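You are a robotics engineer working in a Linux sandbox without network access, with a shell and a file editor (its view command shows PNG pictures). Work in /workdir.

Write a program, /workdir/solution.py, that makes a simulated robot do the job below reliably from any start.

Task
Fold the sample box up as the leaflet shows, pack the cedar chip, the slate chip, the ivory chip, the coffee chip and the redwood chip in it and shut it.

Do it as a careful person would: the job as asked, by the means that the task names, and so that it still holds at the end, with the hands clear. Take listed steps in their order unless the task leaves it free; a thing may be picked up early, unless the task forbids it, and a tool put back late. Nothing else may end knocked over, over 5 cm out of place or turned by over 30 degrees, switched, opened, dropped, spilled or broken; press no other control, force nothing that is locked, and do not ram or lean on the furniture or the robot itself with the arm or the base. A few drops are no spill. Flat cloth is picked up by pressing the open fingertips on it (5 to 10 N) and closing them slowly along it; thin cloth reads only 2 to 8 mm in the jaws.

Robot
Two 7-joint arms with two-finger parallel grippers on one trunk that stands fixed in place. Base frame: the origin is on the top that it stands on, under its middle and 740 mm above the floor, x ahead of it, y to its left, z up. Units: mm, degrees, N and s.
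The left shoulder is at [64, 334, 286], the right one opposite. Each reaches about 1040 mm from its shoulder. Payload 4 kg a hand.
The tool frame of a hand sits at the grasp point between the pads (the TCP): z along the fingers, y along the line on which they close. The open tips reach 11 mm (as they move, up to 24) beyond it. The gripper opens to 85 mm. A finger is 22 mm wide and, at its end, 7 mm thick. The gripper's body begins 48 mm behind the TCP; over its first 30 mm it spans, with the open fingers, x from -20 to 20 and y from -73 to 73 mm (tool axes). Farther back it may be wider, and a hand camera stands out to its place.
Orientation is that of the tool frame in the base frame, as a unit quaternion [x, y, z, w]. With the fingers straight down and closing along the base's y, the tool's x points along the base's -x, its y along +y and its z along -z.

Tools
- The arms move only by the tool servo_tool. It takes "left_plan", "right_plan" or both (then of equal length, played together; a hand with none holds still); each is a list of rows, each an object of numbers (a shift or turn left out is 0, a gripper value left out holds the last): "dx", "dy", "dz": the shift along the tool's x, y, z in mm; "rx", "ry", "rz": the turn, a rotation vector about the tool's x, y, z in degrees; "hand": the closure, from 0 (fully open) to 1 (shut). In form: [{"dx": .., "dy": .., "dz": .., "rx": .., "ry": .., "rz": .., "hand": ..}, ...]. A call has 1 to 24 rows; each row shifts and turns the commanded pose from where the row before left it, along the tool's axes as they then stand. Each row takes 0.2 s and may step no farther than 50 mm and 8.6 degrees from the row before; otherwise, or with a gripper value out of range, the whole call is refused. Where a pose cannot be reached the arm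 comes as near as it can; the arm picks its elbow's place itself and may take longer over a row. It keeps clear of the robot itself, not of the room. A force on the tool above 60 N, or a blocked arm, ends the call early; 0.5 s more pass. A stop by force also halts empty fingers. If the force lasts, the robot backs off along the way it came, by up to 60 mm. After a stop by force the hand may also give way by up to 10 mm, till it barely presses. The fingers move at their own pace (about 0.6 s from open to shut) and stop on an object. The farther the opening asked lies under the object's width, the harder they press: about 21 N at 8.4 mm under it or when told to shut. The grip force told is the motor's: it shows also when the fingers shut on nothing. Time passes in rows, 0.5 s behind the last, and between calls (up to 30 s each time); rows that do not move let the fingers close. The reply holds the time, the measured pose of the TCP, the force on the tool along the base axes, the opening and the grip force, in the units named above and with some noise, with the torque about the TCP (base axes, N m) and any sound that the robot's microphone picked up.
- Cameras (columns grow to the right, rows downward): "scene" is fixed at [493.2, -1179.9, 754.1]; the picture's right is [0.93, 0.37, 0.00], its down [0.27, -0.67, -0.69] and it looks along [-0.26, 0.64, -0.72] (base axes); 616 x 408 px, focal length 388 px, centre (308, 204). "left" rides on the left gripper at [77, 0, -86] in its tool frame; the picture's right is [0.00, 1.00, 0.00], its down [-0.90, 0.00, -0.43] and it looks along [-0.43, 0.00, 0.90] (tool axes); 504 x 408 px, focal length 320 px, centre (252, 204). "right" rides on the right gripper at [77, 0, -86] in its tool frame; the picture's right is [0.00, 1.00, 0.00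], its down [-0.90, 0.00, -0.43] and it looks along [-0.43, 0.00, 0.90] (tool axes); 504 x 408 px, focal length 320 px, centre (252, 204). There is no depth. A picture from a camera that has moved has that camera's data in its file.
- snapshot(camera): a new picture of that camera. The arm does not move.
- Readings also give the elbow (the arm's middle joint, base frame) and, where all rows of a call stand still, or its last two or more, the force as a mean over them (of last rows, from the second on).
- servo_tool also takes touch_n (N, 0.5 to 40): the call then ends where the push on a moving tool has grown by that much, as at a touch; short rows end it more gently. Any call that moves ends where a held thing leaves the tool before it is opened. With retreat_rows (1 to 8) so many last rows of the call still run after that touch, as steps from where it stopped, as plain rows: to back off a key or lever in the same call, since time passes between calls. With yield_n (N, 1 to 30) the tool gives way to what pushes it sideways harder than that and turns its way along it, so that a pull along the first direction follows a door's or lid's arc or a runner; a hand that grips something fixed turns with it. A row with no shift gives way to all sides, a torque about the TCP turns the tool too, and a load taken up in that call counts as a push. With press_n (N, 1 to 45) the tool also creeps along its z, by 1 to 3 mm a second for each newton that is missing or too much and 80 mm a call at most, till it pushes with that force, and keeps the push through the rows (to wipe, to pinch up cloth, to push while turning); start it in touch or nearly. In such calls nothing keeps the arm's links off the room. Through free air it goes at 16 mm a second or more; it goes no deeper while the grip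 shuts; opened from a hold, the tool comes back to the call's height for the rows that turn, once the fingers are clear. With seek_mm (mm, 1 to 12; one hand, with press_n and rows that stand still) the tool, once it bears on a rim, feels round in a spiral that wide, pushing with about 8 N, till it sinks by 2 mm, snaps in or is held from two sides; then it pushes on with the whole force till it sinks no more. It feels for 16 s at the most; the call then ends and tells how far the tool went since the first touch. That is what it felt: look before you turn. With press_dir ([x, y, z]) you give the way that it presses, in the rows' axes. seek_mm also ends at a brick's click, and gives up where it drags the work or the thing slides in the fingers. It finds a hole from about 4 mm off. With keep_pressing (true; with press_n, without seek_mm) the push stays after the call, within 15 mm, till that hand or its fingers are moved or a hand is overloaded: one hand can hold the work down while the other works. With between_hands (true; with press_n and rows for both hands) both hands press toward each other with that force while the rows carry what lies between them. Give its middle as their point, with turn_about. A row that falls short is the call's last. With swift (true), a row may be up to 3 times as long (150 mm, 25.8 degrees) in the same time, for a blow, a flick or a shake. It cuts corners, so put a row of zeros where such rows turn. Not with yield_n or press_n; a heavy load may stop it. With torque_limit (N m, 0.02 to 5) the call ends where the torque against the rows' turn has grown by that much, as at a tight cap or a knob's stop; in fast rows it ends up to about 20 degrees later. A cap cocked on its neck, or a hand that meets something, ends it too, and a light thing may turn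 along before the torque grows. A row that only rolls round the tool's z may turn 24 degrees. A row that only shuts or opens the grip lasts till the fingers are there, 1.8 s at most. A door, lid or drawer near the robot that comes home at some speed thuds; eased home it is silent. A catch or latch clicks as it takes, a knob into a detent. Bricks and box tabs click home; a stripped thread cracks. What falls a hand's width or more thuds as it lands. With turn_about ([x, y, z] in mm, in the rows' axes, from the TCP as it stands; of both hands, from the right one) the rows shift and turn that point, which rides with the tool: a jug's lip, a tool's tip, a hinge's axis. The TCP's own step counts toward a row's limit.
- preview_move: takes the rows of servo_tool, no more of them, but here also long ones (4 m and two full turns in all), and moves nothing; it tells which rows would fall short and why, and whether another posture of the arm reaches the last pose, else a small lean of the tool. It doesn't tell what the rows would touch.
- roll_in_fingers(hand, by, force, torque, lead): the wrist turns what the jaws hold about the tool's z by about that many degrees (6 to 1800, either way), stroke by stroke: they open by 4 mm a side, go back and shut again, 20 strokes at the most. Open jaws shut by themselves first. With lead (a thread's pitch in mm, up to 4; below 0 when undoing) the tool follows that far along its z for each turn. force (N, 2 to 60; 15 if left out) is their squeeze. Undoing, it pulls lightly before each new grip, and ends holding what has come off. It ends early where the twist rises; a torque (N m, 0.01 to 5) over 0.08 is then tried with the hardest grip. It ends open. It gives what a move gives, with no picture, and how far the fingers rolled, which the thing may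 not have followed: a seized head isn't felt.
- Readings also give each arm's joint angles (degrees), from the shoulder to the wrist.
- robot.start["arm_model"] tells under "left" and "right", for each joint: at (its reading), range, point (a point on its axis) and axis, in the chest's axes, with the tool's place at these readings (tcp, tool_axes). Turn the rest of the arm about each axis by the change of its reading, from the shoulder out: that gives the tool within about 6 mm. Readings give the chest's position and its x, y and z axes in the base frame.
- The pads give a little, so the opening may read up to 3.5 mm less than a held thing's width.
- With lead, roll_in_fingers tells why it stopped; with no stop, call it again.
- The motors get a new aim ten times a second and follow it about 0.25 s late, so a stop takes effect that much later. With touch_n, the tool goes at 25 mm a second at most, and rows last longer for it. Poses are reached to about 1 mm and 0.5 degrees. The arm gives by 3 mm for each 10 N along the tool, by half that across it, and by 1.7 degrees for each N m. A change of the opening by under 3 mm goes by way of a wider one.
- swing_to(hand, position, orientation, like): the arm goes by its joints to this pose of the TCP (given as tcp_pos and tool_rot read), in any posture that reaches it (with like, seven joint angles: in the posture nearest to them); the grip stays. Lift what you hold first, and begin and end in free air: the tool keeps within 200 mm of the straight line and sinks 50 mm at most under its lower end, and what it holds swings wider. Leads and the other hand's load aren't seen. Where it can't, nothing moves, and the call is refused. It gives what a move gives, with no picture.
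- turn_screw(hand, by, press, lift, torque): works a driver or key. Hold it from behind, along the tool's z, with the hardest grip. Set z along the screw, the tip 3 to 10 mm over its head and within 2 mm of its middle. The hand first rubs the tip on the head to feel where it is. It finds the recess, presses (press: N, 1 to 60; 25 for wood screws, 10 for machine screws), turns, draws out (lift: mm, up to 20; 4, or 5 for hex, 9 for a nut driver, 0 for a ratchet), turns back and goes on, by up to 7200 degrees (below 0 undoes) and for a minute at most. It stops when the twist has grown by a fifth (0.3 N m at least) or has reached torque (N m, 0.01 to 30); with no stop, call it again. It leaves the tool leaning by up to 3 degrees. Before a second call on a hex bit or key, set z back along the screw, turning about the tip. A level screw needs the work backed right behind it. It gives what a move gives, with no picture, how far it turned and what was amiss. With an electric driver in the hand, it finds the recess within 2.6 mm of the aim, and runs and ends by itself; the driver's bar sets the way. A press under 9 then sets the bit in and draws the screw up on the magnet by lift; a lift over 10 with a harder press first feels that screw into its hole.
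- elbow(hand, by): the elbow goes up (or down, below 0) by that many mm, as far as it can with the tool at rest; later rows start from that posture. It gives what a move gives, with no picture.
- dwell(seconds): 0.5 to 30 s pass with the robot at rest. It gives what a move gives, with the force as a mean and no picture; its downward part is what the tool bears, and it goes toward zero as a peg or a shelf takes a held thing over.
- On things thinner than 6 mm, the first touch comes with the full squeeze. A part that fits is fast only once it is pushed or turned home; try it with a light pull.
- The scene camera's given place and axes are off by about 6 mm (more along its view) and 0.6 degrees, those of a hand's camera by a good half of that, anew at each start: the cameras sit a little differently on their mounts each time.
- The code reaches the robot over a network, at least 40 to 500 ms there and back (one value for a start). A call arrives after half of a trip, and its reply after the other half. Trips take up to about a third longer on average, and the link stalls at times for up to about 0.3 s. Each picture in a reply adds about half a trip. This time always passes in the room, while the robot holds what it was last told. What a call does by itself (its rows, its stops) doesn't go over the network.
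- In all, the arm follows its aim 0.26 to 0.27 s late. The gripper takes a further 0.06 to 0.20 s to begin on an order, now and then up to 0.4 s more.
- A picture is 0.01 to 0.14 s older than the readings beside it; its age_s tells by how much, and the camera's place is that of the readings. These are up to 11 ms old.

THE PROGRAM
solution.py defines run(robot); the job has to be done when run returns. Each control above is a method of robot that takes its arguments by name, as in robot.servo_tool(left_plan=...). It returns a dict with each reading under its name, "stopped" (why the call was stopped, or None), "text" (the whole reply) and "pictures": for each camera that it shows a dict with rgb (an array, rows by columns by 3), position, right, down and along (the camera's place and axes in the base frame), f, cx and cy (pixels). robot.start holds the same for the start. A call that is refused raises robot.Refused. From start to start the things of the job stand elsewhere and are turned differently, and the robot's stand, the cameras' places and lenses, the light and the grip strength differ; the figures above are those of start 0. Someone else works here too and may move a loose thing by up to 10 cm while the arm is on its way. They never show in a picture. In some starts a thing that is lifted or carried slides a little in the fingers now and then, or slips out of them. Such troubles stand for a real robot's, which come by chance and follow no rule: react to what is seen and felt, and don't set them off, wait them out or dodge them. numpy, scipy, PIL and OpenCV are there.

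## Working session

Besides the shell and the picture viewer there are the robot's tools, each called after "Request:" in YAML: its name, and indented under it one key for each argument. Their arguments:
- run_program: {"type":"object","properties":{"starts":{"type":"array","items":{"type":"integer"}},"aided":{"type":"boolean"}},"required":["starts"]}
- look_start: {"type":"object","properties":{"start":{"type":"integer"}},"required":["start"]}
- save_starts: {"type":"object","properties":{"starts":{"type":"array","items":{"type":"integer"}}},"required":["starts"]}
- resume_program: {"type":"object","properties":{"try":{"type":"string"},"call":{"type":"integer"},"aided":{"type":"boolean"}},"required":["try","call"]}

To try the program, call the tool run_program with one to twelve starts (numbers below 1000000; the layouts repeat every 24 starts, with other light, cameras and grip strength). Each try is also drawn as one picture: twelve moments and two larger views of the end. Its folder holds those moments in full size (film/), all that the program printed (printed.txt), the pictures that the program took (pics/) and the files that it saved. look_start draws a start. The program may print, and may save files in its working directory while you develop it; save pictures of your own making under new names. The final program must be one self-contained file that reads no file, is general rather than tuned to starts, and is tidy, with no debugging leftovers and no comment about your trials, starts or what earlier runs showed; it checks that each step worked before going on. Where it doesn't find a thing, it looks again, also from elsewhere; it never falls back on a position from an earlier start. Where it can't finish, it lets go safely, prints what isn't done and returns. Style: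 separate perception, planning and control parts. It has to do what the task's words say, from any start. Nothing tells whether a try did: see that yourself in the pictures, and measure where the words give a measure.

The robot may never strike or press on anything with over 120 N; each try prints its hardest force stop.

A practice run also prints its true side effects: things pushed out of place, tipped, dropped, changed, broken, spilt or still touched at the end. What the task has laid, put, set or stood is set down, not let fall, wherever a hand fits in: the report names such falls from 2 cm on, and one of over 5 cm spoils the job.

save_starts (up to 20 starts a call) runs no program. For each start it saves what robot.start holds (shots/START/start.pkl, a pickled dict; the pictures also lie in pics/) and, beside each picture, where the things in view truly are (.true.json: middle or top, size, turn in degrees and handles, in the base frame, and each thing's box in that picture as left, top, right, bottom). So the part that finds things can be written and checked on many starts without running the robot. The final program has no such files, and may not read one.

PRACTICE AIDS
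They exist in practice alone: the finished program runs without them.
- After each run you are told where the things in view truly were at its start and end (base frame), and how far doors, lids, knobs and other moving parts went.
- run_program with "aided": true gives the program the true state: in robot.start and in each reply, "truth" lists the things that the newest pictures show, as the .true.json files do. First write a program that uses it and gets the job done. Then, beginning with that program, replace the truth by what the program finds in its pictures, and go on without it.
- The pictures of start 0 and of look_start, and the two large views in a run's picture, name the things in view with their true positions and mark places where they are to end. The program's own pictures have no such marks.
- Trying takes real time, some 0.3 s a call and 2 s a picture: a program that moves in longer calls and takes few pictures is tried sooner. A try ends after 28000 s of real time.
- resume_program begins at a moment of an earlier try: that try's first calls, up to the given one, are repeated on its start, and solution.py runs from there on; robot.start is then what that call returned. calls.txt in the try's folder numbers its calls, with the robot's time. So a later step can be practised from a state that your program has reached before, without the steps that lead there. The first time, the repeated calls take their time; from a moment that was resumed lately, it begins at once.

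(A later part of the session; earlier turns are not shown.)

View /workdir/pics/all0.png

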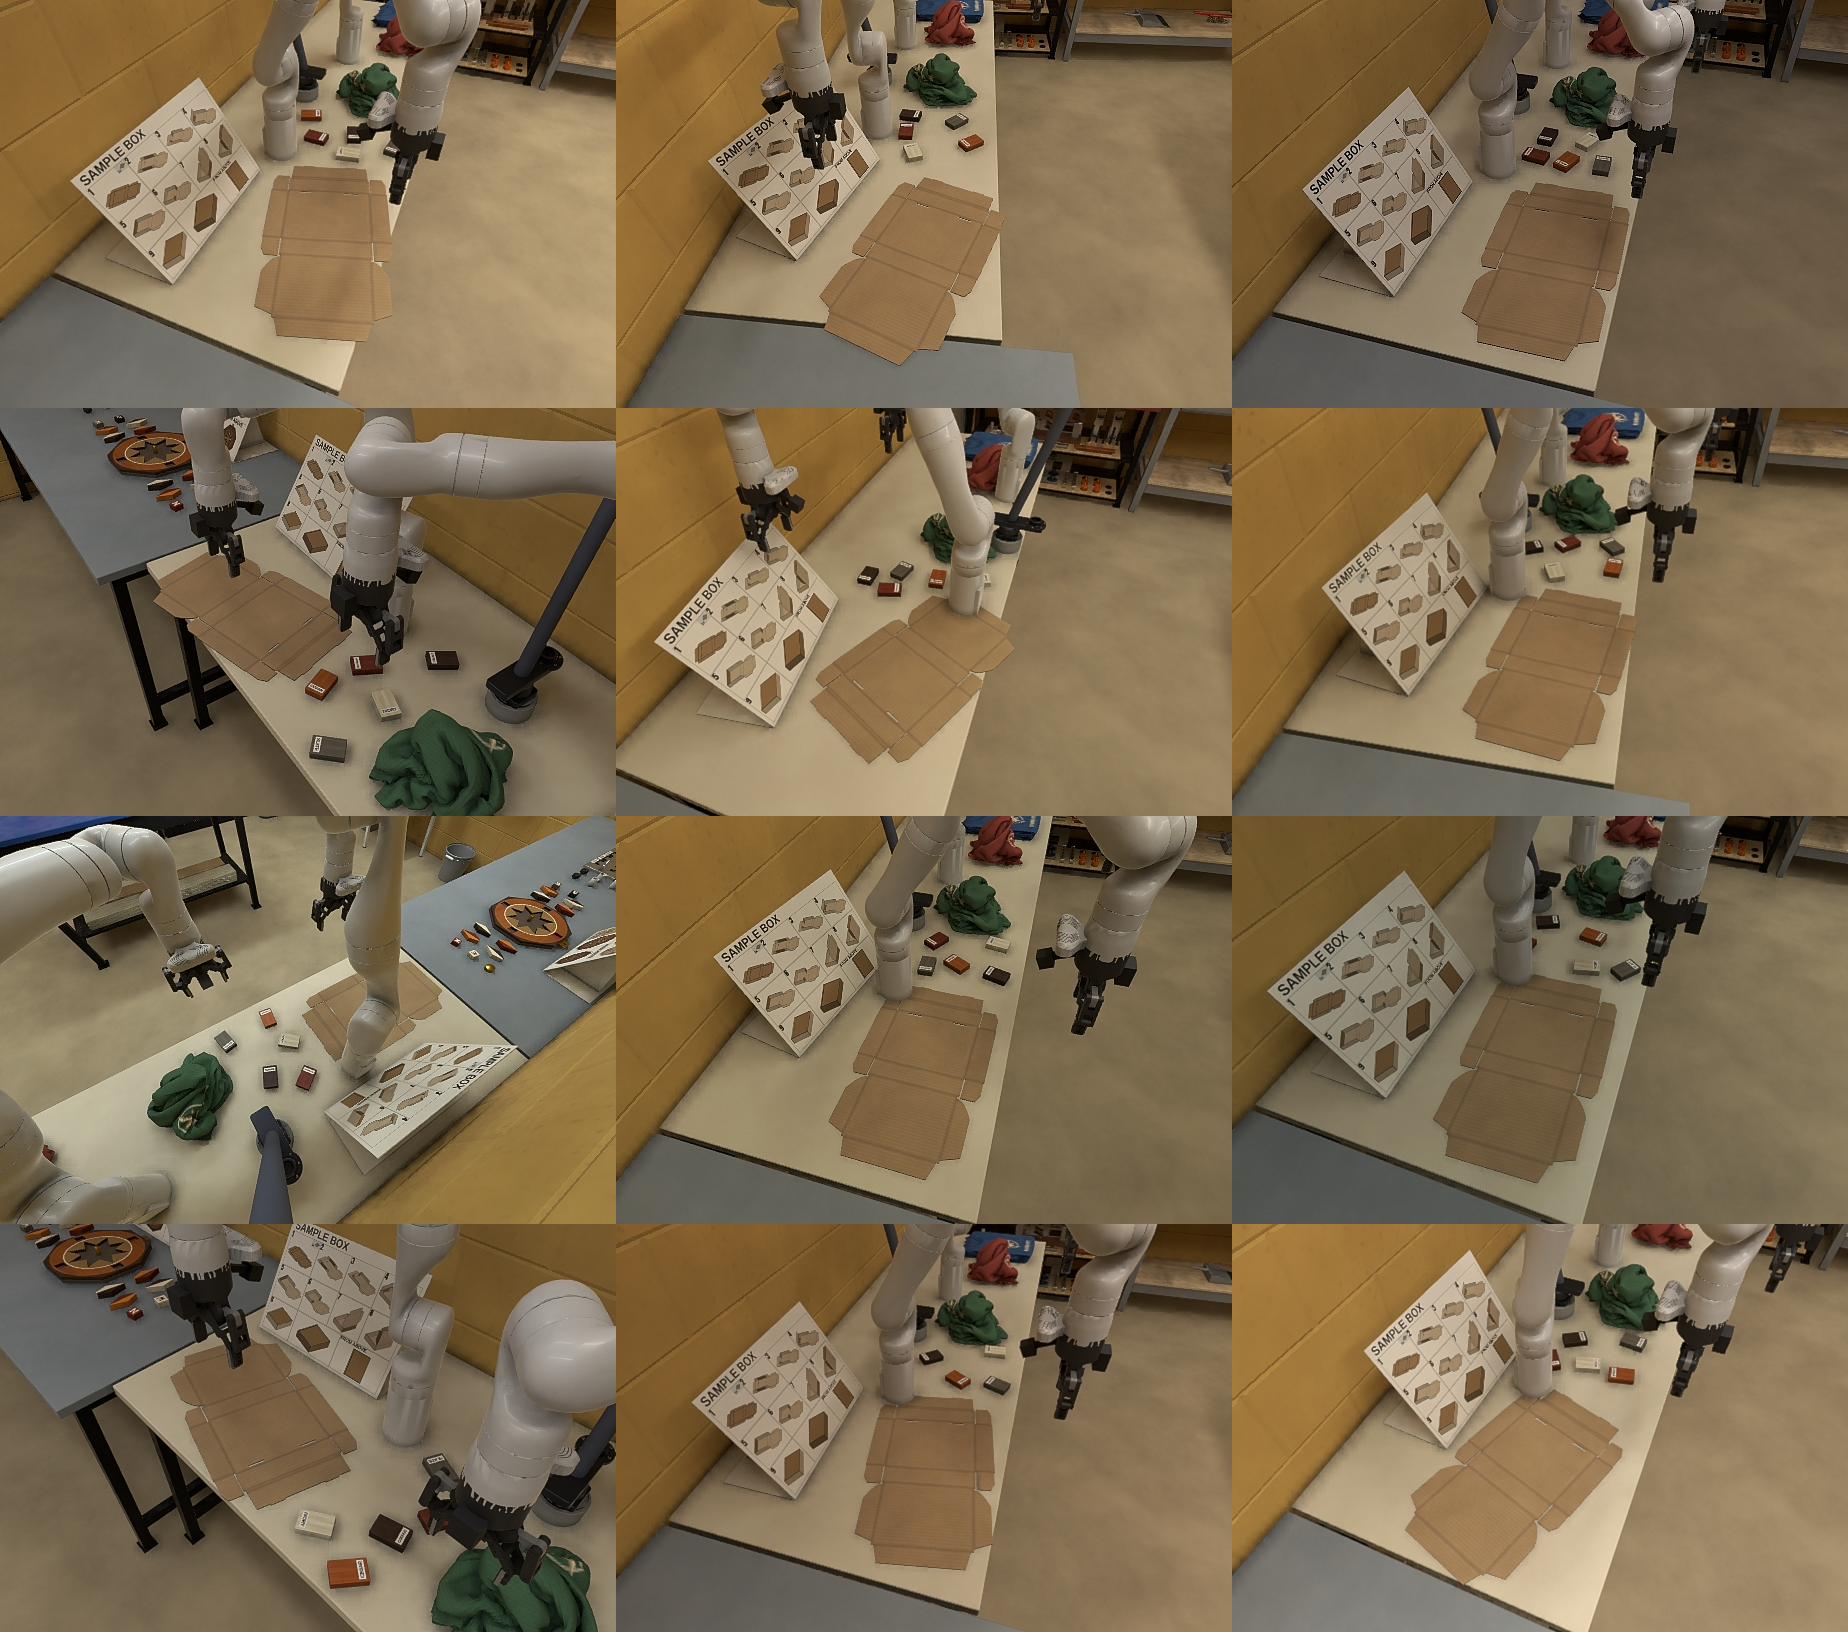

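View /workdir/pics/s0.png

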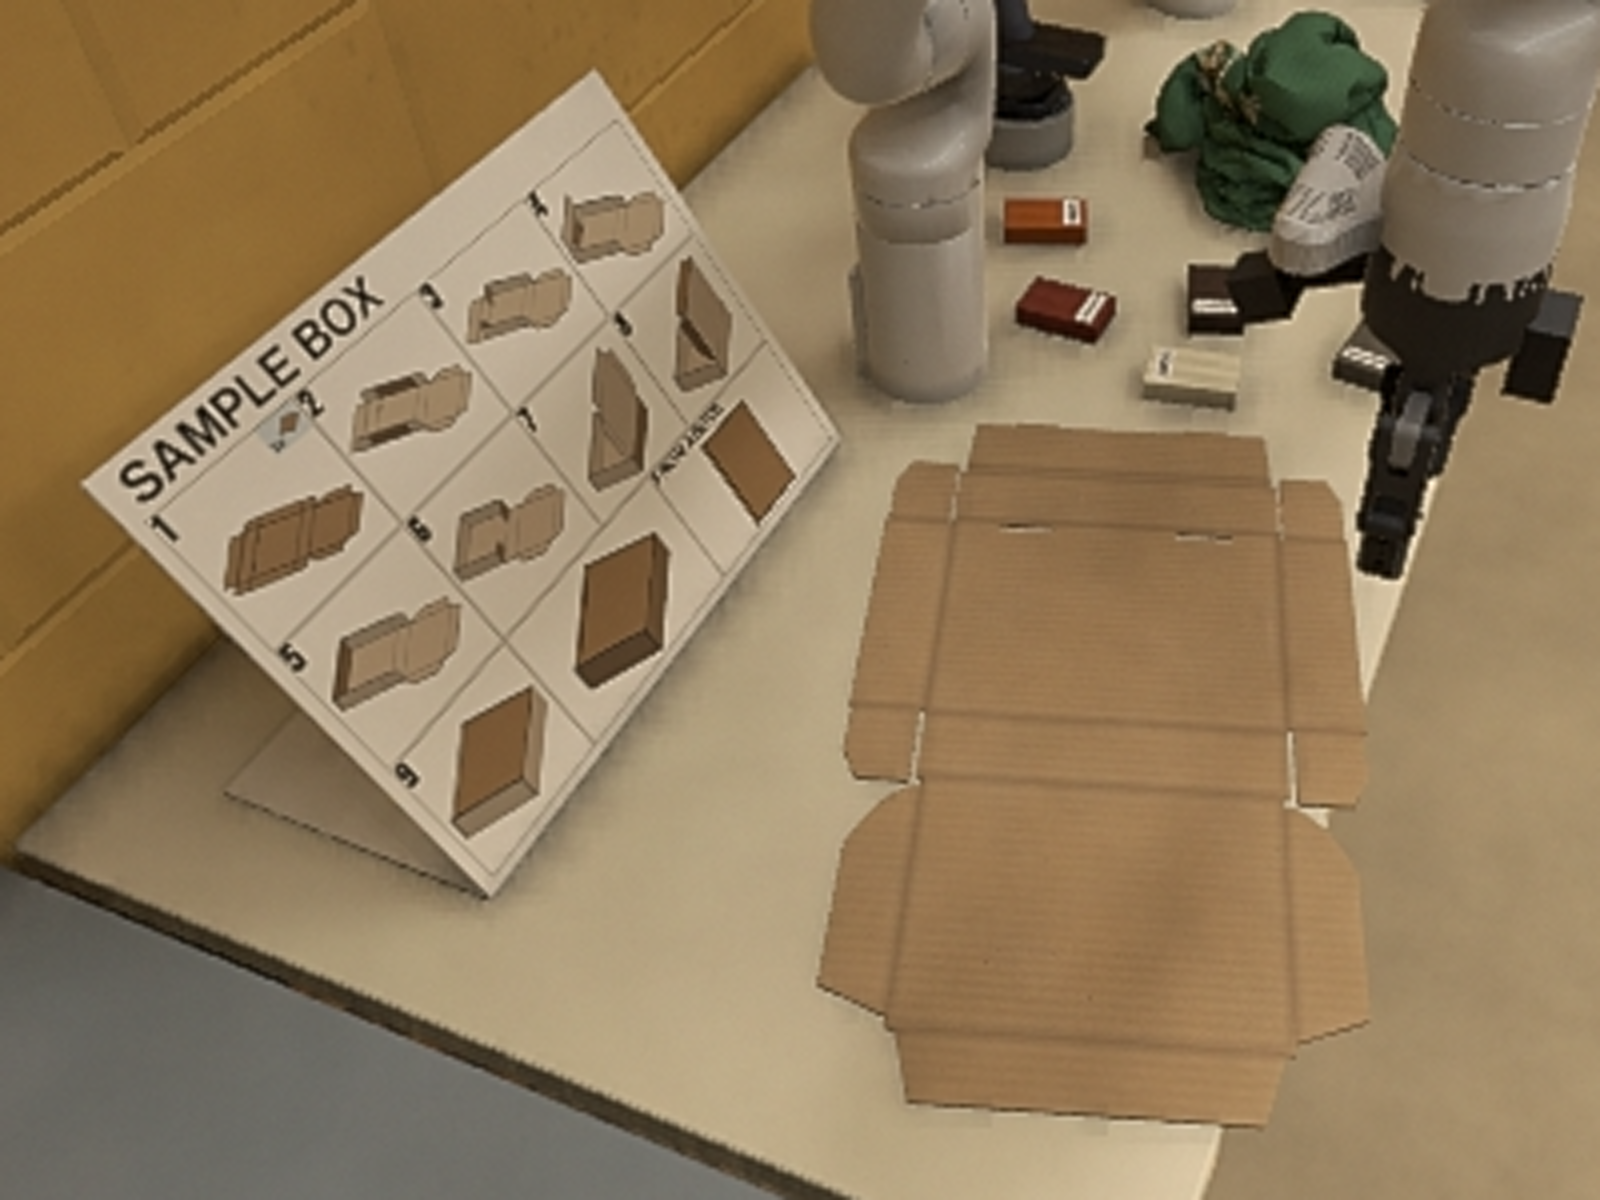

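View /workdir/pics/all1.png

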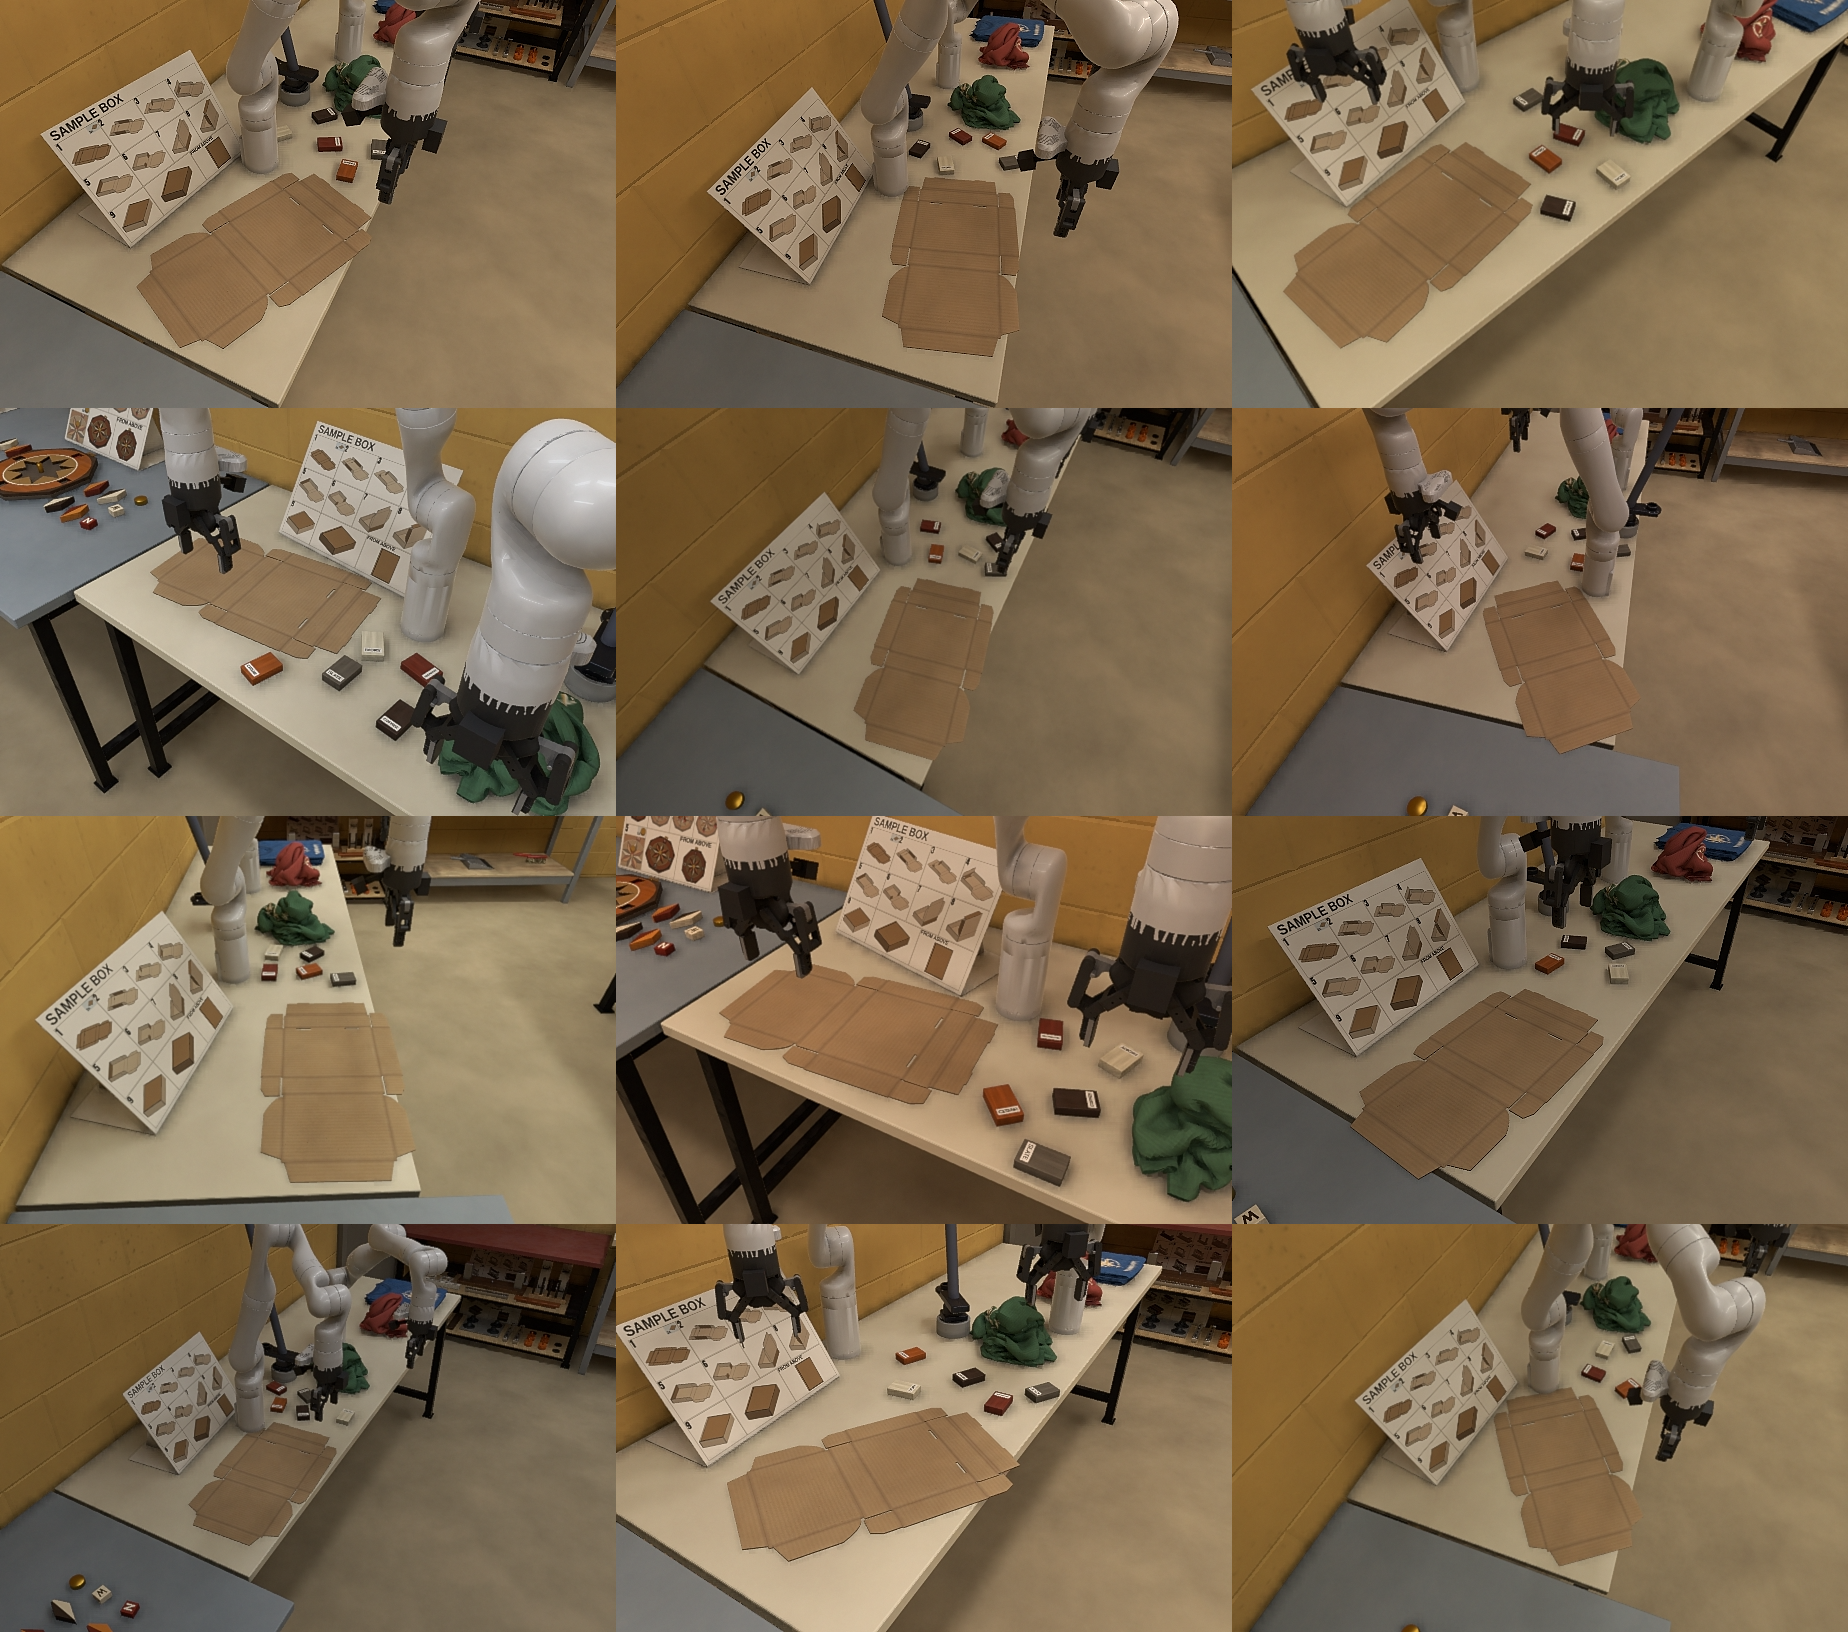

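```bash
cd /workdir; python3 -c "import mujoco; print(mujoco.__version__)"; python3 -c "
import importlib.metadata as m
print(sorted((d.metadata['Name'],d.version) for d in m.distributions()))"; which gcc g++ cc; python3 -c "
import json,glob
seen={}
for i in range(24):
    for c in ['scene','left','right']:
        t=json.load(open(f'shots/{i}/pics/000_{c}.true.json'))['things']
        for x in t:
            seen.setdefault(x['name'],[]).append(i)
for k,v in seen.items(): print(k,sorted(set(v)))
"
```

```text
3.10.0
[('PyOpenGL', '3.1.10'), ('absl-py', '2.2.2'), ('etils', '1.12.0'), ('fsspec', '2024.12.0'), ('glfw', '2.10.0'), ('importlib_resources', '6.4.4'), ('mujoco', '3.10.0'), ('numpy', '2.3.5'), ('opencv-python-headless', '4.12.0.88'), ('pillow', '12.3.0'), ('scipy', '1.16.1'), ('typing_extensions', '4.15.0'), ('zipp', '3.21.0')]
sample box [0, 1, 2, 3, 4, 5, 6, 7, 8, 9, 10, 11, 12, 13, 14, 15, 16, 17, 18, 19, 20, 21, 22, 23]
cedar chip [0, 1, 2, 3, 4, 5, 6, 7, 8, 9, 10, 11, 12, 13, 14, 15, 16, 17, 18, 19, 20, 21, 22, 23]
sample box inside [0, 1, 2, 3, 4, 5, 7, 8, 9, 10, 11, 12, 13, 14, 15, 16, 17, 18, 19, 20, 21, 22, 23]
slate chip [0, 1, 2, 3, 4, 5, 6, 7, 8, 9, 10, 11, 12, 13, 14, 15, 16, 17, 18, 19, 20, 21, 22, 23]
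ivory chip [0, 1, 2, 3, 4, 5, 6, 7, 8, 9, 10, 11, 12, 13, 14, 15, 16, 17, 18, 19, 20, 21, 22, 23]
coffee chip [0, 1, 2, 3, 4, 5, 6, 7, 8, 9, 10, 11, 12, 13, 14, 15, 16, 17, 18, 19, 20, 21, 22]
redwood chip [0, 1, 2, 3, 4, 5, 6, 7, 8, 9, 11, 12, 13, 14, 15, 16, 17, 18, 19, 21, 22, 23]
sample box left back ear [0, 2, 3, 4, 5, 6, 7, 8, 9, 10, 11, 12, 13, 15, 16, 18, 19, 20, 21, 23]
sample box left lid wing [0, 2, 3, 4, 5, 6, 7, 8, 10, 12, 13, 15, 16, 19, 20, 21, 23]
sample box left side [0, 2, 3, 4, 5, 6, 7, 8, 9, 10, 11, 12, 13, 14, 15, 16, 18, 19, 20, 21, 23]
sample box back wall [0, 1, 2, 3, 5, 6, 7, 8, 9, 10, 12, 13, 14, 15, 16, 17, 18, 19, 20, 21, 22, 23]
sample box lid [0, 1, 2, 5, 6, 7, 10, 13, 14, 19, 21, 22, 23]
sample box left front ear [0, 2, 3, 4, 5, 6, 7, 8, 9, 10, 11, 12, 13, 14, 15, 16, 18, 19, 20, 21, 23]
sample box lid flap [0, 1, 10, 13, 22, 23]
sample box front wall [0, 2, 3, 4, 5, 6, 7, 8, 9, 10, 11, 12, 15, 16, 17, 18, 19, 20, 21]
sample box right back ear [0, 1, 13, 14, 17, 22, 23]
leaflet [1, 4, 14, 17, 22]
sample box right lid wing [1, 13, 14, 22, 23]
sample box right side [1, 14, 17, 18, 20, 22]
sample box right front ear [1, 9, 14, 17, 18]
green t-shirt [1, 3, 4, 6, 8, 9, 10, 12, 15, 16, 17, 19, 20]
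sample box wall top [2, 3, 5, 6, 8, 9, 10, 11, 12, 15, 16, 17, 18, 19, 20, 21, 22]
sample box inner wall [2, 3, 5, 6, 8, 9, 11, 12, 15, 16, 17, 18, 20, 21, 22]which: no gcc in (/usr/local/sbin:/usr/local/bin:/usr/sbin:/usr/bin:/sbin:/bin)
which: no g++ in (/usr/local/sbin:/usr/local/bin:/usr/sbin:/usr/bin:/sbin:/bin)
which: no cc in (/usr/local/sbin:/usr/local/bin:/usr/sbin:/usr/bin:/sbin:/bin)
```

```bash
cd /workdir; python3 -c "
import json,glob,numpy as np
acc={}
for i in range(24):
    T={}
    for c in ['scene','left','right']:
        for x in json.load(open(f'shots/{i}/pics/000_{c}.true.json'))['things']: T[x['name']]=x
    b=T['sample box']; a=np.radians(b['yaw']); R=np.array([[np.cos(a),np.sin(a),0],[-np.sin(a),np.cos(a),0],[0,0,1]]); o=np.array(b['centre']);o[2]=0
    for n,x in T.items():
        if 'pivot' in x:
            d=acc.setdefault(n,{})
            for k in ['centre','pivot']: d.setdefault(k,[]).append(R@(np.array(x[k])-o))
            if 'handles' in x: d.setdefault('handle',[]).append(R@(np.array(x['handles'][0])-o))
            d.setdefault('axis',[]).append(R@np.array(x['axis']))
            d.setdefault('now',[]).append([x['now']]);d.setdefault('so',[]).append(x['shut_open'])
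        if n=='sample box inside': acc.setdefault(n,{}).setdefault('top',[]).append(R@(np.array(x['top'])-o))
    if 'green t-shirt' in T: print(i,T['green t-shirt'])
for n,d in acc.items():
    print(n,{k:np.round(np.mean(v,0),1).tolist() for k,v in d.items()})
"
python3 -c "
import pickle
for i in range(24):
    d=pickle.load(open(f'/workdir/shots/{i}/start.pkl','rb'))
    print(i,d['left_tcp_pos'],d['right_tcp_pos'],d['arm_model']['left']['point'][0],d['arm_model']['right']['point'][0],d['chest position'],d['left_tool_rot'],d['right_tool_rot'])
"
```

```text
1 {'name': 'green t-shirt', 'centre': [242.0, -46.0, 41.0], 'corners': [[382.0, -88.0, 13.0], [256.0, 67.0, 29.0], [101.0, -44.0, 2.0], [237.0, -166.0, 7.0]], 'top_z': 141.0, 'own_corners': [[378.0, -90.0, 2.0], [242.0, -65.0, 1.0], [328.0, 31.0, 3.0], [312.0, -125.0, 1.0]], 'lies_open': 0.13, 'neck': [102.0, -37.0, 9.0]}
3 {'name': 'green t-shirt', 'centre': [242.0, 54.0, 41.0], 'corners': [[382.0, 12.0, 13.0], [256.0, 167.0, 29.0], [101.0, 56.0, 2.0], [237.0, -66.0, 7.0]], 'top_z': 141.0, 'own_corners': [[378.0, 10.0, 2.0], [242.0, 35.0, 1.0], [328.0, 131.0, 3.0], [312.0, -25.0, 1.0]], 'lies_open': 0.13, 'neck': [102.0, 63.0, 9.0]}
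4 {'name': 'green t-shirt', 'centre': [158.0, 46.0, 41.0], 'corners': [[18.0, 88.0, 13.0], [144.0, -67.0, 29.0], [299.0, 44.0, 2.0], [163.0, 166.0, 7.0]], 'top_z': 141.0, 'own_corners': [[21.0, 90.0, 2.0], [158.0, 65.0, 1.0], [72.0, -31.0, 3.0], [88.0, 125.0, 1.0]], 'lies_open': 0.13, 'neck': [298.0, 37.0, 9.0], 'box': [171, 0, 273, 53]}
6 {'name': 'green t-shirt', 'centre': [242.0, 154.0, 41.0], 'corners': [[382.0, 112.0, 13.0], [256.0, 267.0, 29.0], [101.0, 156.0, 2.0], [237.0, 34.0, 7.0]], 'top_z': 141.0, 'own_corners': [[378.0, 110.0, 2.0], [242.0, 135.0, 1.0], [328.0, 231.0, 3.0], [312.0, 75.0, 1.0]], 'lies_open': 0.13, 'neck': [102.0, 163.0, 9.0]}
8 {'name': 'green t-shirt', 'centre': [192.0, 104.0, 41.0], 'corners': [[332.0, 62.0, 13.0], [206.0, 217.0, 29.0], [51.0, 106.0, 2.0], [187.0, -16.0, 7.0]], 'top_z': 141.0, 'own_corners': [[328.0, 60.0, 2.0], [192.0, 86.0, 1.0], [278.0, 181.0, 3.0], [262.0, 25.0, 1.0]], 'lies_open': 0.13, 'neck': [52.0, 113.0, 9.0]}
9 {'name': 'green t-shirt', 'centre': [242.0, 54.0, 41.0], 'corners': [[382.0, 12.0, 13.0], [256.0, 167.0, 29.0], [101.0, 56.0, 2.0], [237.0, -66.0, 7.0]], 'top_z': 141.0, 'own_corners': [[378.0, 10.0, 2.0], [242.0, 36.0, 1.0], [328.0, 131.0, 3.0], [312.0, -25.0, 1.0]], 'lies_open': 0.13, 'neck': [102.0, 63.0, 9.0]}
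10 {'name': 'green t-shirt', 'centre': [192.0, 104.0, 41.0], 'corners': [[332.0, 62.0, 13.0], [206.0, 217.0, 29.0], [51.0, 106.0, 2.0], [187.0, -16.0, 7.0]], 'top_z': 141.0, 'own_corners': [[328.0, 60.0, 2.0], [192.0, 86.0, 1.0], [278.0, 181.0, 3.0], [262.0, 25.0, 1.0]], 'lies_open': 0.13, 'neck': [52.0, 113.0, 9.0]}
12 {'name': 'green t-shirt', 'centre': [192.0, 104.0, 41.0], 'corners': [[332.0, 62.0, 13.0], [206.0, 217.0, 29.0], [51.0, 106.0, 2.0], [187.0, -16.0, 7.0]], 'top_z': 141.0, 'own_corners': [[328.0, 60.0, 2.0], [192.0, 86.0, 1.0], [278.0, 181.0, 3.0], [262.0, 25.0, 1.0]], 'lies_open': 0.13, 'neck': [52.0, 113.0, 9.0]}
15 {'name': 'green t-shirt', 'centre': [242.0, -46.0, 41.0], 'corners': [[382.0, -88.0, 13.0], [256.0, 67.0, 29.0], [101.0, -44.0, 2.0], [237.0, -166.0, 7.0]], 'top_z': 141.0, 'own_corners': [[378.0, -90.0, 2.0], [242.0, -64.0, 1.0], [328.0, 31.0, 3.0], [312.0, -125.0, 1.0]], 'lies_open': 0.13, 'neck': [102.0, -37.0, 9.0]}
16 {'name': 'green t-shirt', 'centre': [242.0, 54.0, 41.0], 'corners': [[382.0, 12.0, 13.0], [256.0, 167.0, 29.0], [101.0, 56.0, 2.0], [237.0, -66.0, 7.0]], 'top_z': 141.0, 'own_corners': [[378.0, 10.0, 2.0], [242.0, 36.0, 1.0], [328.0, 131.0, 3.0], [312.0, -25.0, 1.0]], 'lies_open': 0.13, 'neck': [102.0, 63.0, 9.0]}
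17 {'name': 'green t-shirt', 'centre': [158.0, -154.0, 41.0], 'corners': [[18.0, -112.0, 13.0], [144.0, -267.0, 29.0], [299.0, -156.0, 2.0], [163.0, -34.0, 7.0]], 'top_z': 141.0, 'own_corners': [[22.0, -110.0, 2.0], [158.0, -136.0, 1.0], [72.0, -231.0, 3.0], [88.0, -75.0, 1.0]], 'lies_open': 0.13, 'neck': [298.0, -163.0, 9.0], 'box': [0, 0, 80, 48]}
19 {'name': 'green t-shirt', 'centre': [242.0, 54.0, 41.0], 'corners': [[382.0, 12.0, 13.0], [256.0, 167.0, 29.0], [101.0, 56.0, 2.0], [237.0, -66.0, 7.0]], 'top_z': 141.0, 'own_corners': [[378.0, 10.0, 2.0], [242.0, 35.0, 1.0], [328.0, 131.0, 3.0], [312.0, -25.0, 1.0]], 'lies_open': 0.13, 'neck': [102.0, 63.0, 9.0]}
20 {'name': 'green t-shirt', 'centre': [242.0, 54.0, 41.0], 'corners': [[382.0, 12.0, 13.0], [256.0, 167.0, 29.0], [101.0, 56.0, 2.0], [237.0, -66.0, 7.0]], 'top_z': 141.0, 'own_corners': [[378.0, 10.0, 2.0], [242.0, 36.0, 1.0], [328.0, 131.0, 3.0], [312.0, -25.0, 1.0]], 'lies_open': 0.13, 'neck': [102.0, 63.0, 9.0]}
sample box inside {'top': [-0.1, 1.7, 3.0]}
sample box left back ear {'centre': [-135.5, 110.2, 2.0], 'pivot': [-136.4, 83.2, 2.0], 'handle': [-125.8, 130.7, 2.0], 'axis': [1.0, -0.0, 0.0], 'now': [0.0], 'so': [90.0, 0.0]}
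sample box left lid wing {'centre': [-125.6, 219.5, 2.0], 'pivot': [-106.8, 216.5, 2.0], 'handle': [-138.9, 230.4, 2.0], 'axis': [0.0, 1.0, 0.0], 'now': [0.0], 'so': [90.0, 0.0]}
sample box left side {'centre': [-135.7, 0.0, 2.0], 'pivot': [-111.6, -0.2, 2.0], 'axis': [0.0, 1.0, 0.0], 'now': [0.0], 'so': [90.0, 0.0]}
sample box back wall {'centre': [0.0, 110.8, 2.0], 'pivot': [0.1, 86.5, 2.0], 'axis': [1.0, -0.0, 0.0], 'now': [0.0], 'so': [90.0, 0.0]}
sample box lid {'centre': [0.1, 216.1, 2.0], 'pivot': [-0.1, 134.4, 2.0], 'axis': [1.0, -0.0, 0.0], 'now': [0.0], 'so': [90.0, 0.0]}
sample box left front ear {'centre': [-135.5, -112.5, 2.0], 'pivot': [-136.2, -83.4, 2.0], 'handle': [-125.8, -135.3, 2.0], 'axis': [-1.0, 0.0, 0.0], 'now': [0.0], 'so': [90.0, 0.0]}
sample box lid flap {'centre': [0.7, 317.4, 2.0], 'pivot': [0.7, 297.7, 2.0], 'handle': [0.6, 329.5, 2.0], 'axis': [1.0, -0.0, 0.0], 'now': [0.0], 'so': [90.0, 0.0]}
sample box front wall {'centre': [-0.0, -110.8, 2.0], 'pivot': [-0.1, -86.7, 2.0], 'axis': [-1.0, 0.0, 0.0], 'now': [0.0], 'so': [90.0, 0.0]}
sample box right back ear {'centre': [135.7, 109.9, 2.0], 'pivot': [136.4, 83.0, 2.0], 'handle': [131.4, 130.2, 2.0], 'axis': [1.0, -0.0, 0.0], 'now': [0.0], 'so': [90.0, 0.0]}
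sample box right lid wing {'centre': [125.8, 219.1, 2.0], 'pivot': [107.0, 216.1, 2.0], 'handle': [139.2, 230.2, 2.0], 'axis': [-0.0, -1.0, 0.0], 'now': [0.0], 'so': [90.0, 0.0]}
sample box right side {'centre': [135.6, -0.1, 2.0], 'pivot': [111.6, -0.3, 2.0], 'axis': [-0.0, -1.0, 0.0], 'now': [0.0], 'so': [90.0, 0.0]}
sample box right front ear {'centre': [135.4, -112.6, 2.0], 'pivot': [135.9, -83.3, 2.0], 'handle': [131.1, -135.5, 2.0], 'axis': [-1.0, 0.0, 0.0], 'now': [0.0], 'so': [90.0, 0.0]}
sample box wall top {'centre': [0.0, -138.2, 2.0], 'pivot': [-0.2, -134.6, 2.0], 'axis': [-1.0, 0.0, 0.0], 'now': [0.0], 'so': [90.0, 0.0]}
sample box inner wall {'centre': [0.1, -165.0, 2.0], 'pivot': [-0.1, -141.5, 2.0], 'handle': [-0.0, -180.7, 2.0], 'axis': [-1.0, 0.0, 0.0], 'now': [0.0], 'so': [90.0, 0.0]}
0 [452.8, -79.6, 341.7] [450.6, -602.5, 240.1] [60.0, 330.0, -128.3] [60.0, -330.0, -128.3] [-0.1, 0.0, 285.8] [0.0, 1.0, 0.0, 0.0] [0.0, 1.0, 0.0, 0.0]
1 [537.4, -81.0, 311.6] [67.1, -804.9, 293.1] [60.0, 330.0, -128.3] [60.0, -330.0, -128.3] [0.1, -0.1, 286.0] [0.0, 1.0, 0.0, 0.0] [0.0, 1.0, 0.0, 0.0]
2 [536.3, -86.7, 275.3] [461.0, -594.9, 253.5] [60.0, 330.0, -128.3] [60.0, -330.0, -128.3] [0.1, -0.0, 285.9] [0.0, 1.0, 0.0, 0.0] [0.0, 1.0, -0.001, 0.0]
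3 [369.2, -72.9, 341.7] [410.4, -474.0, 269.1] [60.0, 330.0, -128.3] [60.0, -330.0, -128.3] [-0.0, 0.1, 285.7] [0.0, 1.0, 0.0, 0.0] [0.0, 1.0, 0.001, 0.0]
4 [480.0, 528.7, 271.6] [371.6, 58.9, 323.0] [60.0, 330.0, -128.3] [60.0, -330.0, -128.3] [0.0, 0.1, 285.9] [0.0, 1.0, 0.0, 0.0] [0.0, 1.0, 0.0, 0.0]
5 [543.0, -12.0, 302.7] [435.8, -561.2, 296.1] [60.0, 330.0, -128.3] [60.0, -330.0, -128.3] [0.2, 0.1, 285.9] [0.0, 1.0, 0.0, 0.0] [0.0, 1.0, 0.0, 0.0]
6 [374.0, -42.0, 282.0] [416.2, -468.9, 262.3] [60.0, 330.0, -128.3] [60.0, -330.0, -128.3] [-0.0, -0.0, 285.9] [0.0, 1.0, 0.0, 0.0] [0.0, 1.0, 0.0, 0.0]
7 [541.3, -46.1, 318.0] [500.1, -564.4, 278.7] [60.0, 330.0, -128.3] [60.0, -330.0, -128.3] [0.0, 0.0, 285.7] [0.0, 1.0, 0.0, 0.0] [0.0, 1.0, 0.0, 0.0]
8 [375.9, -10.8, 251.4] [402.1, -512.7, 290.2] [60.0, 330.0, -128.3] [60.0, -330.0, -128.3] [0.2, -0.1, 285.7] [0.0, 1.0, 0.0, 0.0] [0.0, 1.0, 0.0, 0.0]
9 [375.7, -20.6, 271.2] [398.9, -483.8, 335.7] [60.0, 330.0, -128.3] [60.0, -330.0, -128.3] [0.0, 0.2, 285.9] [0.0, 1.0, 0.0, 0.0] [0.0, 1.0, 0.001, 0.0]
10 [453.1, -78.8, 341.6] [474.6, -550.5, 263.2] [60.0, 330.0, -128.3] [60.0, -330.0, -128.3] [0.1, 0.0, 285.8] [0.0, 1.0, 0.0, 0.0] [0.0, 1.0, 0.0, 0.0]
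11 [540.6, -55.6, 298.0] [415.2, -445.1, 294.4] [60.0, 330.0, -128.3] [60.0, -330.0, -128.3] [-0.1, 0.0, 285.7] [0.0, 1.0, 0.0, 0.0] [0.0, 1.0, 0.0, 0.0]
12 [452.6, -81.1, 280.2] [469.2, -576.3, 316.8] [60.0, 330.0, -128.3] [60.0, -330.0, -128.3] [-0.1, 0.3, 285.9] [0.001, 1.0, 0.0, 0.001] [0.0, 1.0, 0.0, 0.0]
13 [542.9, -20.8, 289.1] [490.4, -570.6, 262.1] [60.0, 330.0, -128.3] [60.0, -330.0, -128.3] [0.2, -0.1, 285.7] [0.0, 1.0, 0.0, 0.0] [0.0, 1.0, 0.0, 0.0]
14 [542.7, -19.5, 305.1] [510.9, -426.1, 326.3] [60.0, 330.0, -128.3] [60.0, -330.0, -128.3] [-0.4, -0.3, 285.9] [-0.001, 1.0, 0.0, 0.0] [-0.001, 1.0, 0.0, 0.001]
15 [541.5, -43.8, 294.3] [413.5, -576.5, 267.3] [60.0, 330.0, -128.3] [60.0, -330.0, -128.3] [-0.1, 0.0, 285.8] [0.0, 1.0, 0.0, 0.0] [0.0, 1.0, 0.0, 0.0]
16 [452.2, -83.9, 319.3] [439.7, -468.6, 341.3] [60.0, 330.0, -128.3] [60.0, -330.0, -128.3] [0.1, 0.0, 285.9] [0.0, 1.0, 0.0, 0.0] [0.0, 1.0, 0.0, 0.0]
17 [429.5, 615.0, 308.6] [372.3, 53.6, 312.2] [60.0, 330.0, -128.3] [60.0, -330.0, -128.3] [0.1, 0.2, 285.7] [0.0, 1.0, 0.0, 0.0] [0.0, 1.0, 0.0, 0.0]
18 [543.4, -8.0, 288.2] [450.5, -602.6, 281.0] [60.0, 330.0, -128.3] [60.0, -330.0, -128.3] [0.2, -0.0, 285.7] [0.0, 1.0, 0.0, 0.0] [0.0, 1.0, 0.0, 0.0]
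19 [452.4, -81.7, 281.7] [475.8, -544.6, 266.1] [60.0, 330.0, -128.3] [60.0, -330.0, -128.3] [-0.0, -0.0, 286.0] [0.0, 1.0, 0.0, 0.0] [0.0, 1.0, 0.0, 0.0]
20 [543.4, -3.5, 331.4] [387.2, -584.7, 331.9] [60.0, 330.0, -128.3] [60.0, -330.0, -128.3] [0.1, -0.0, 285.7] [0.0, 1.0, 0.0, 0.0] [0.0, 1.0, 0.0, 0.0]
21 [536.1, -88.0, 272.0] [426.5, -498.4, 298.2] [60.0, 330.0, -128.3] [60.0, -330.0, -128.3] [0.0, 0.0, 285.8] [0.0, 1.0, 0.0, 0.0] [0.0, 1.0, 0.0, 0.0]
22 [542.4, 33.8, 298.9] [492.1, -477.4, 263.1] [60.0, 330.0, -128.3] [60.0, -330.0, -128.3] [-0.4, -0.4, 286.0] [-0.001, 1.0, 0.0, 0.0] [-0.001, 1.0, 0.0, 0.0]
23 [543.1, -14.5, 304.8] [421.5, -623.4, 261.4] [60.0, 330.0, -128.3] [60.0, -330.0, -128.3] [0.1, -0.0, 285.9] [0.0, 1.0, 0.0, 0.0] [0.0, 1.0, 0.0, 0.0]
```

Request:
look_start:
  start: 22

```text
time_s: 0.0
left_tcp_pos: [542.4, 33.8, 298.9]
left_tool_rot: [-0.001, 1.0, 0.0, 0.0]
left_force: [-0.5, -0.4, 0.0]
left_moment: [0.02, 0.0, 0.04]
left_width: 85.1
left_gripper_force: 0.1
left_joint angles: [23.2, 38.1, -18.2, 55.3, 11.1, 88.1, 141.8]
left_elbow: [298.3, 234.6, 617.8]
right_tcp_pos: [492.1, -477.4, 263.1]
right_tool_rot: [-0.001, 1.0, 0.0, 0.0]
right_force: [-0.1, -0.3, -0.5]
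right_moment: [-0.03, 0.03, -0.02]
right_width: 85.2
right_gripper_force: 0.0
right_joint angles: [12.0, 26.6, 47.3, 88.0, -20.0, 74.2, -142.2]
right_elbow: [250.2, -298.8, 661.2]
chest position: [-0.4, -0.4, 286.0]
chest axes: [[1.0, 0.0004, 0.0], [-0.0004, 1.0, 0.0], [0.0, 0.0, 1.0]]
pictures: runs/003_start22/pics/000_scene.png, runs/003_start22/pics/000_right.png, runs/003_start22/pics/000_left.png
```

```bash
mkdir -p /workdir/dev; cd /workdir; cat > dev/base.py <<'EOF'
import numpy as np, cv2, os, json
from scipy.spatial.transform import Rotation as Rot

def unit(v):
    v=np.asarray(v,float); return v/np.linalg.norm(v)
def frame(z,x=None,y=None):
    z=unit(z)
    if x is not None:
        x=np.asarray(x,float); x=unit(x-z*(x@z)); y=np.cross(z,x)
    else:
        y=np.asarray(y,float); y=unit(y-z*(y@z)); x=np.cross(y,z)
    return np.column_stack([x,y,z])
def rot(axis,deg): return Rot.from_rotvec(unit(axis)*np.radians(deg)).as_matrix()

class Bot:
    def __init__(s,robot):
        s.r=robot; s.last=robot.start; s.cmd={}
        s.truth={}
        s.take(robot.start)
        for h in ('left','right'): s.sync(h)
    def take(s,rep):
        if 'left_tcp_pos' in rep: s.last=rep
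        for t in rep.get('truth',[]) or []: s.truth[t['name']]=t
        return rep
    def pose(s,h): return np.array(s.last[h+'_tcp_pos']),Rot.from_quat(s.last[h+'_tool_rot']).as_matrix()
    def sync(s,h): s.cmd[h]=s.pose(h)
    def rows(s,h,pts,step=45,turn=8,grip=None):
        p,R=s.cmd[h]; out=[]
        for (q,S) in pts:
            q=np.asarray(q,float)
            if S is None: S=R
            rv=Rot.from_matrix(R.T@S).as_rotvec(degrees=True)
            n=int(max(1,np.ceil(np.linalg.norm(q-p)/step),np.ceil(np.linalg.norm(rv)/turn)))
            dp=(q-p)/n; dR=Rot.from_rotvec(rv/n,degrees=True).as_matrix()
            for i in range(n):
                d=R.T@dp
                row=dict(dx=d[0],dy=d[1],dz=d[2],rx=rv[0]/n,ry=rv[1]/n,rz=rv[2]/n)
                row={k:float(v) for k,v in row.items()}
                if grip is not None: row['hand']=float(grip)
                out.append(row); p=p+dp; R=R@dR
        return out,(p,R)
    def go(s,h,pts,step=45,turn=8,grip=None,say=True,**kw):
        rows,end=s.rows(h,pts,step,turn,grip)
        for i in range(0,len(rows),24):
            rep=s.take(s.r.servo_tool(**{h+'_plan':rows[i:i+24]},**kw))
            if rep['stopped']: break
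        if rep['stopped'] or kw: s.sync(h)
        else: s.cmd[h]=end
        if say: s.show(h,end[0])
        return rep
    def grip(s,h,v,n=1):
        return s.take(s.r.servo_tool(**{h+'_plan':[{'hand':float(v)}]*n}))
    def show(s,h,want=None):
        L=s.last
        print(h,'t',L['time_s'],'p',L[h+'_tcp_pos'],'err',None if want is None else np.round(np.array(L[h+'_tcp_pos'])-want,1),'F',L[h+'_force'],'w',L[h+'_width'],'stop',L['stopped'])
    def snap(s,cam):
        return s.take(s.r.snapshot(camera=cam))['pictures'][cam]
    def angles(s):
        print({k[11:]:t['now'] for k,t in s.truth.items() if 'now' in t}, {k:s.truth['sample box'][k] for k in ('centre','yaw','tilt')} if 'sample box' in s.truth else None)
    def boxframe(s):
        t=s.truth['sample box']; o=np.array(t['centre']); o[2]=0
        return o,rot([0,0,1],t['yaw'])
EOF
cat > dev/e1.py <<'EOF'
def run(robot):
    print(os.getcwd(), os.listdir('.'), os.path.exists('/workdir/dev/base.py'))
    b=Bot(robot)
    o,B=b.boxframe()
    cam=robot.start['pictures']['scene']
    def ground(u,v):
        d=cam['along']+cam['right']*(u-cam['cx'])/cam['f']+cam['down']*(v-cam['cy'])/cam['f']
        return cam['position']-d*cam['position'][2]/d[2]
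    a,c=ground(173,284),ground(260,170)
    print(a,c)
    e=unit(c-a); n=np.cross(e,[0,0,1])
    ctr=(a+c)/2-n*62+[0,0,133]
    nn=unit(n*0.9+np.array([0,0,0.42]))
    def look(pos,along,down):
        along=unit(along); down=unit(down-along*(down@along))
        z=0.902*along-0.4317*down; x=-0.4317*along-0.902*down
        R=frame(z,x=x)
        return pos-R@np.array([77,0,-86]),R
    rep=b.go('right',[([450,-600,300],None)])
    print(rep['text'],list(rep['pictures']))
    for k in range(3):
        p,R=look(o+B@np.array([0,[-90,90,230][k],260]),[0,0,-1],np.array(B@[-1,0,0]))
        b.go('right',[(p,R)]); b.snap('right')
    p,R=look(ctr+nn*300+np.array([0,0,60]),-nn*300-np.array([0,0,60]),np.array([0,0,-1.]))
    print(p,R)
    rep=b.go('right',[(p+[0,0,30],R),(p,R)]); print(rep['text']); b.snap('right')
    for dx in (-95,95):
      for dz in (40,-30):
        p,R=look(ctr+e*dx+nn*200+np.array([0,0,60+dz]),-nn*200-np.array([0,0,60]),np.array([0,0,-1.]))
        b.go('right',[(p,R)]); b.snap('right')
EOF
cat dev/base.py dev/e1.py > solution.py
```

```text
(no output)
```

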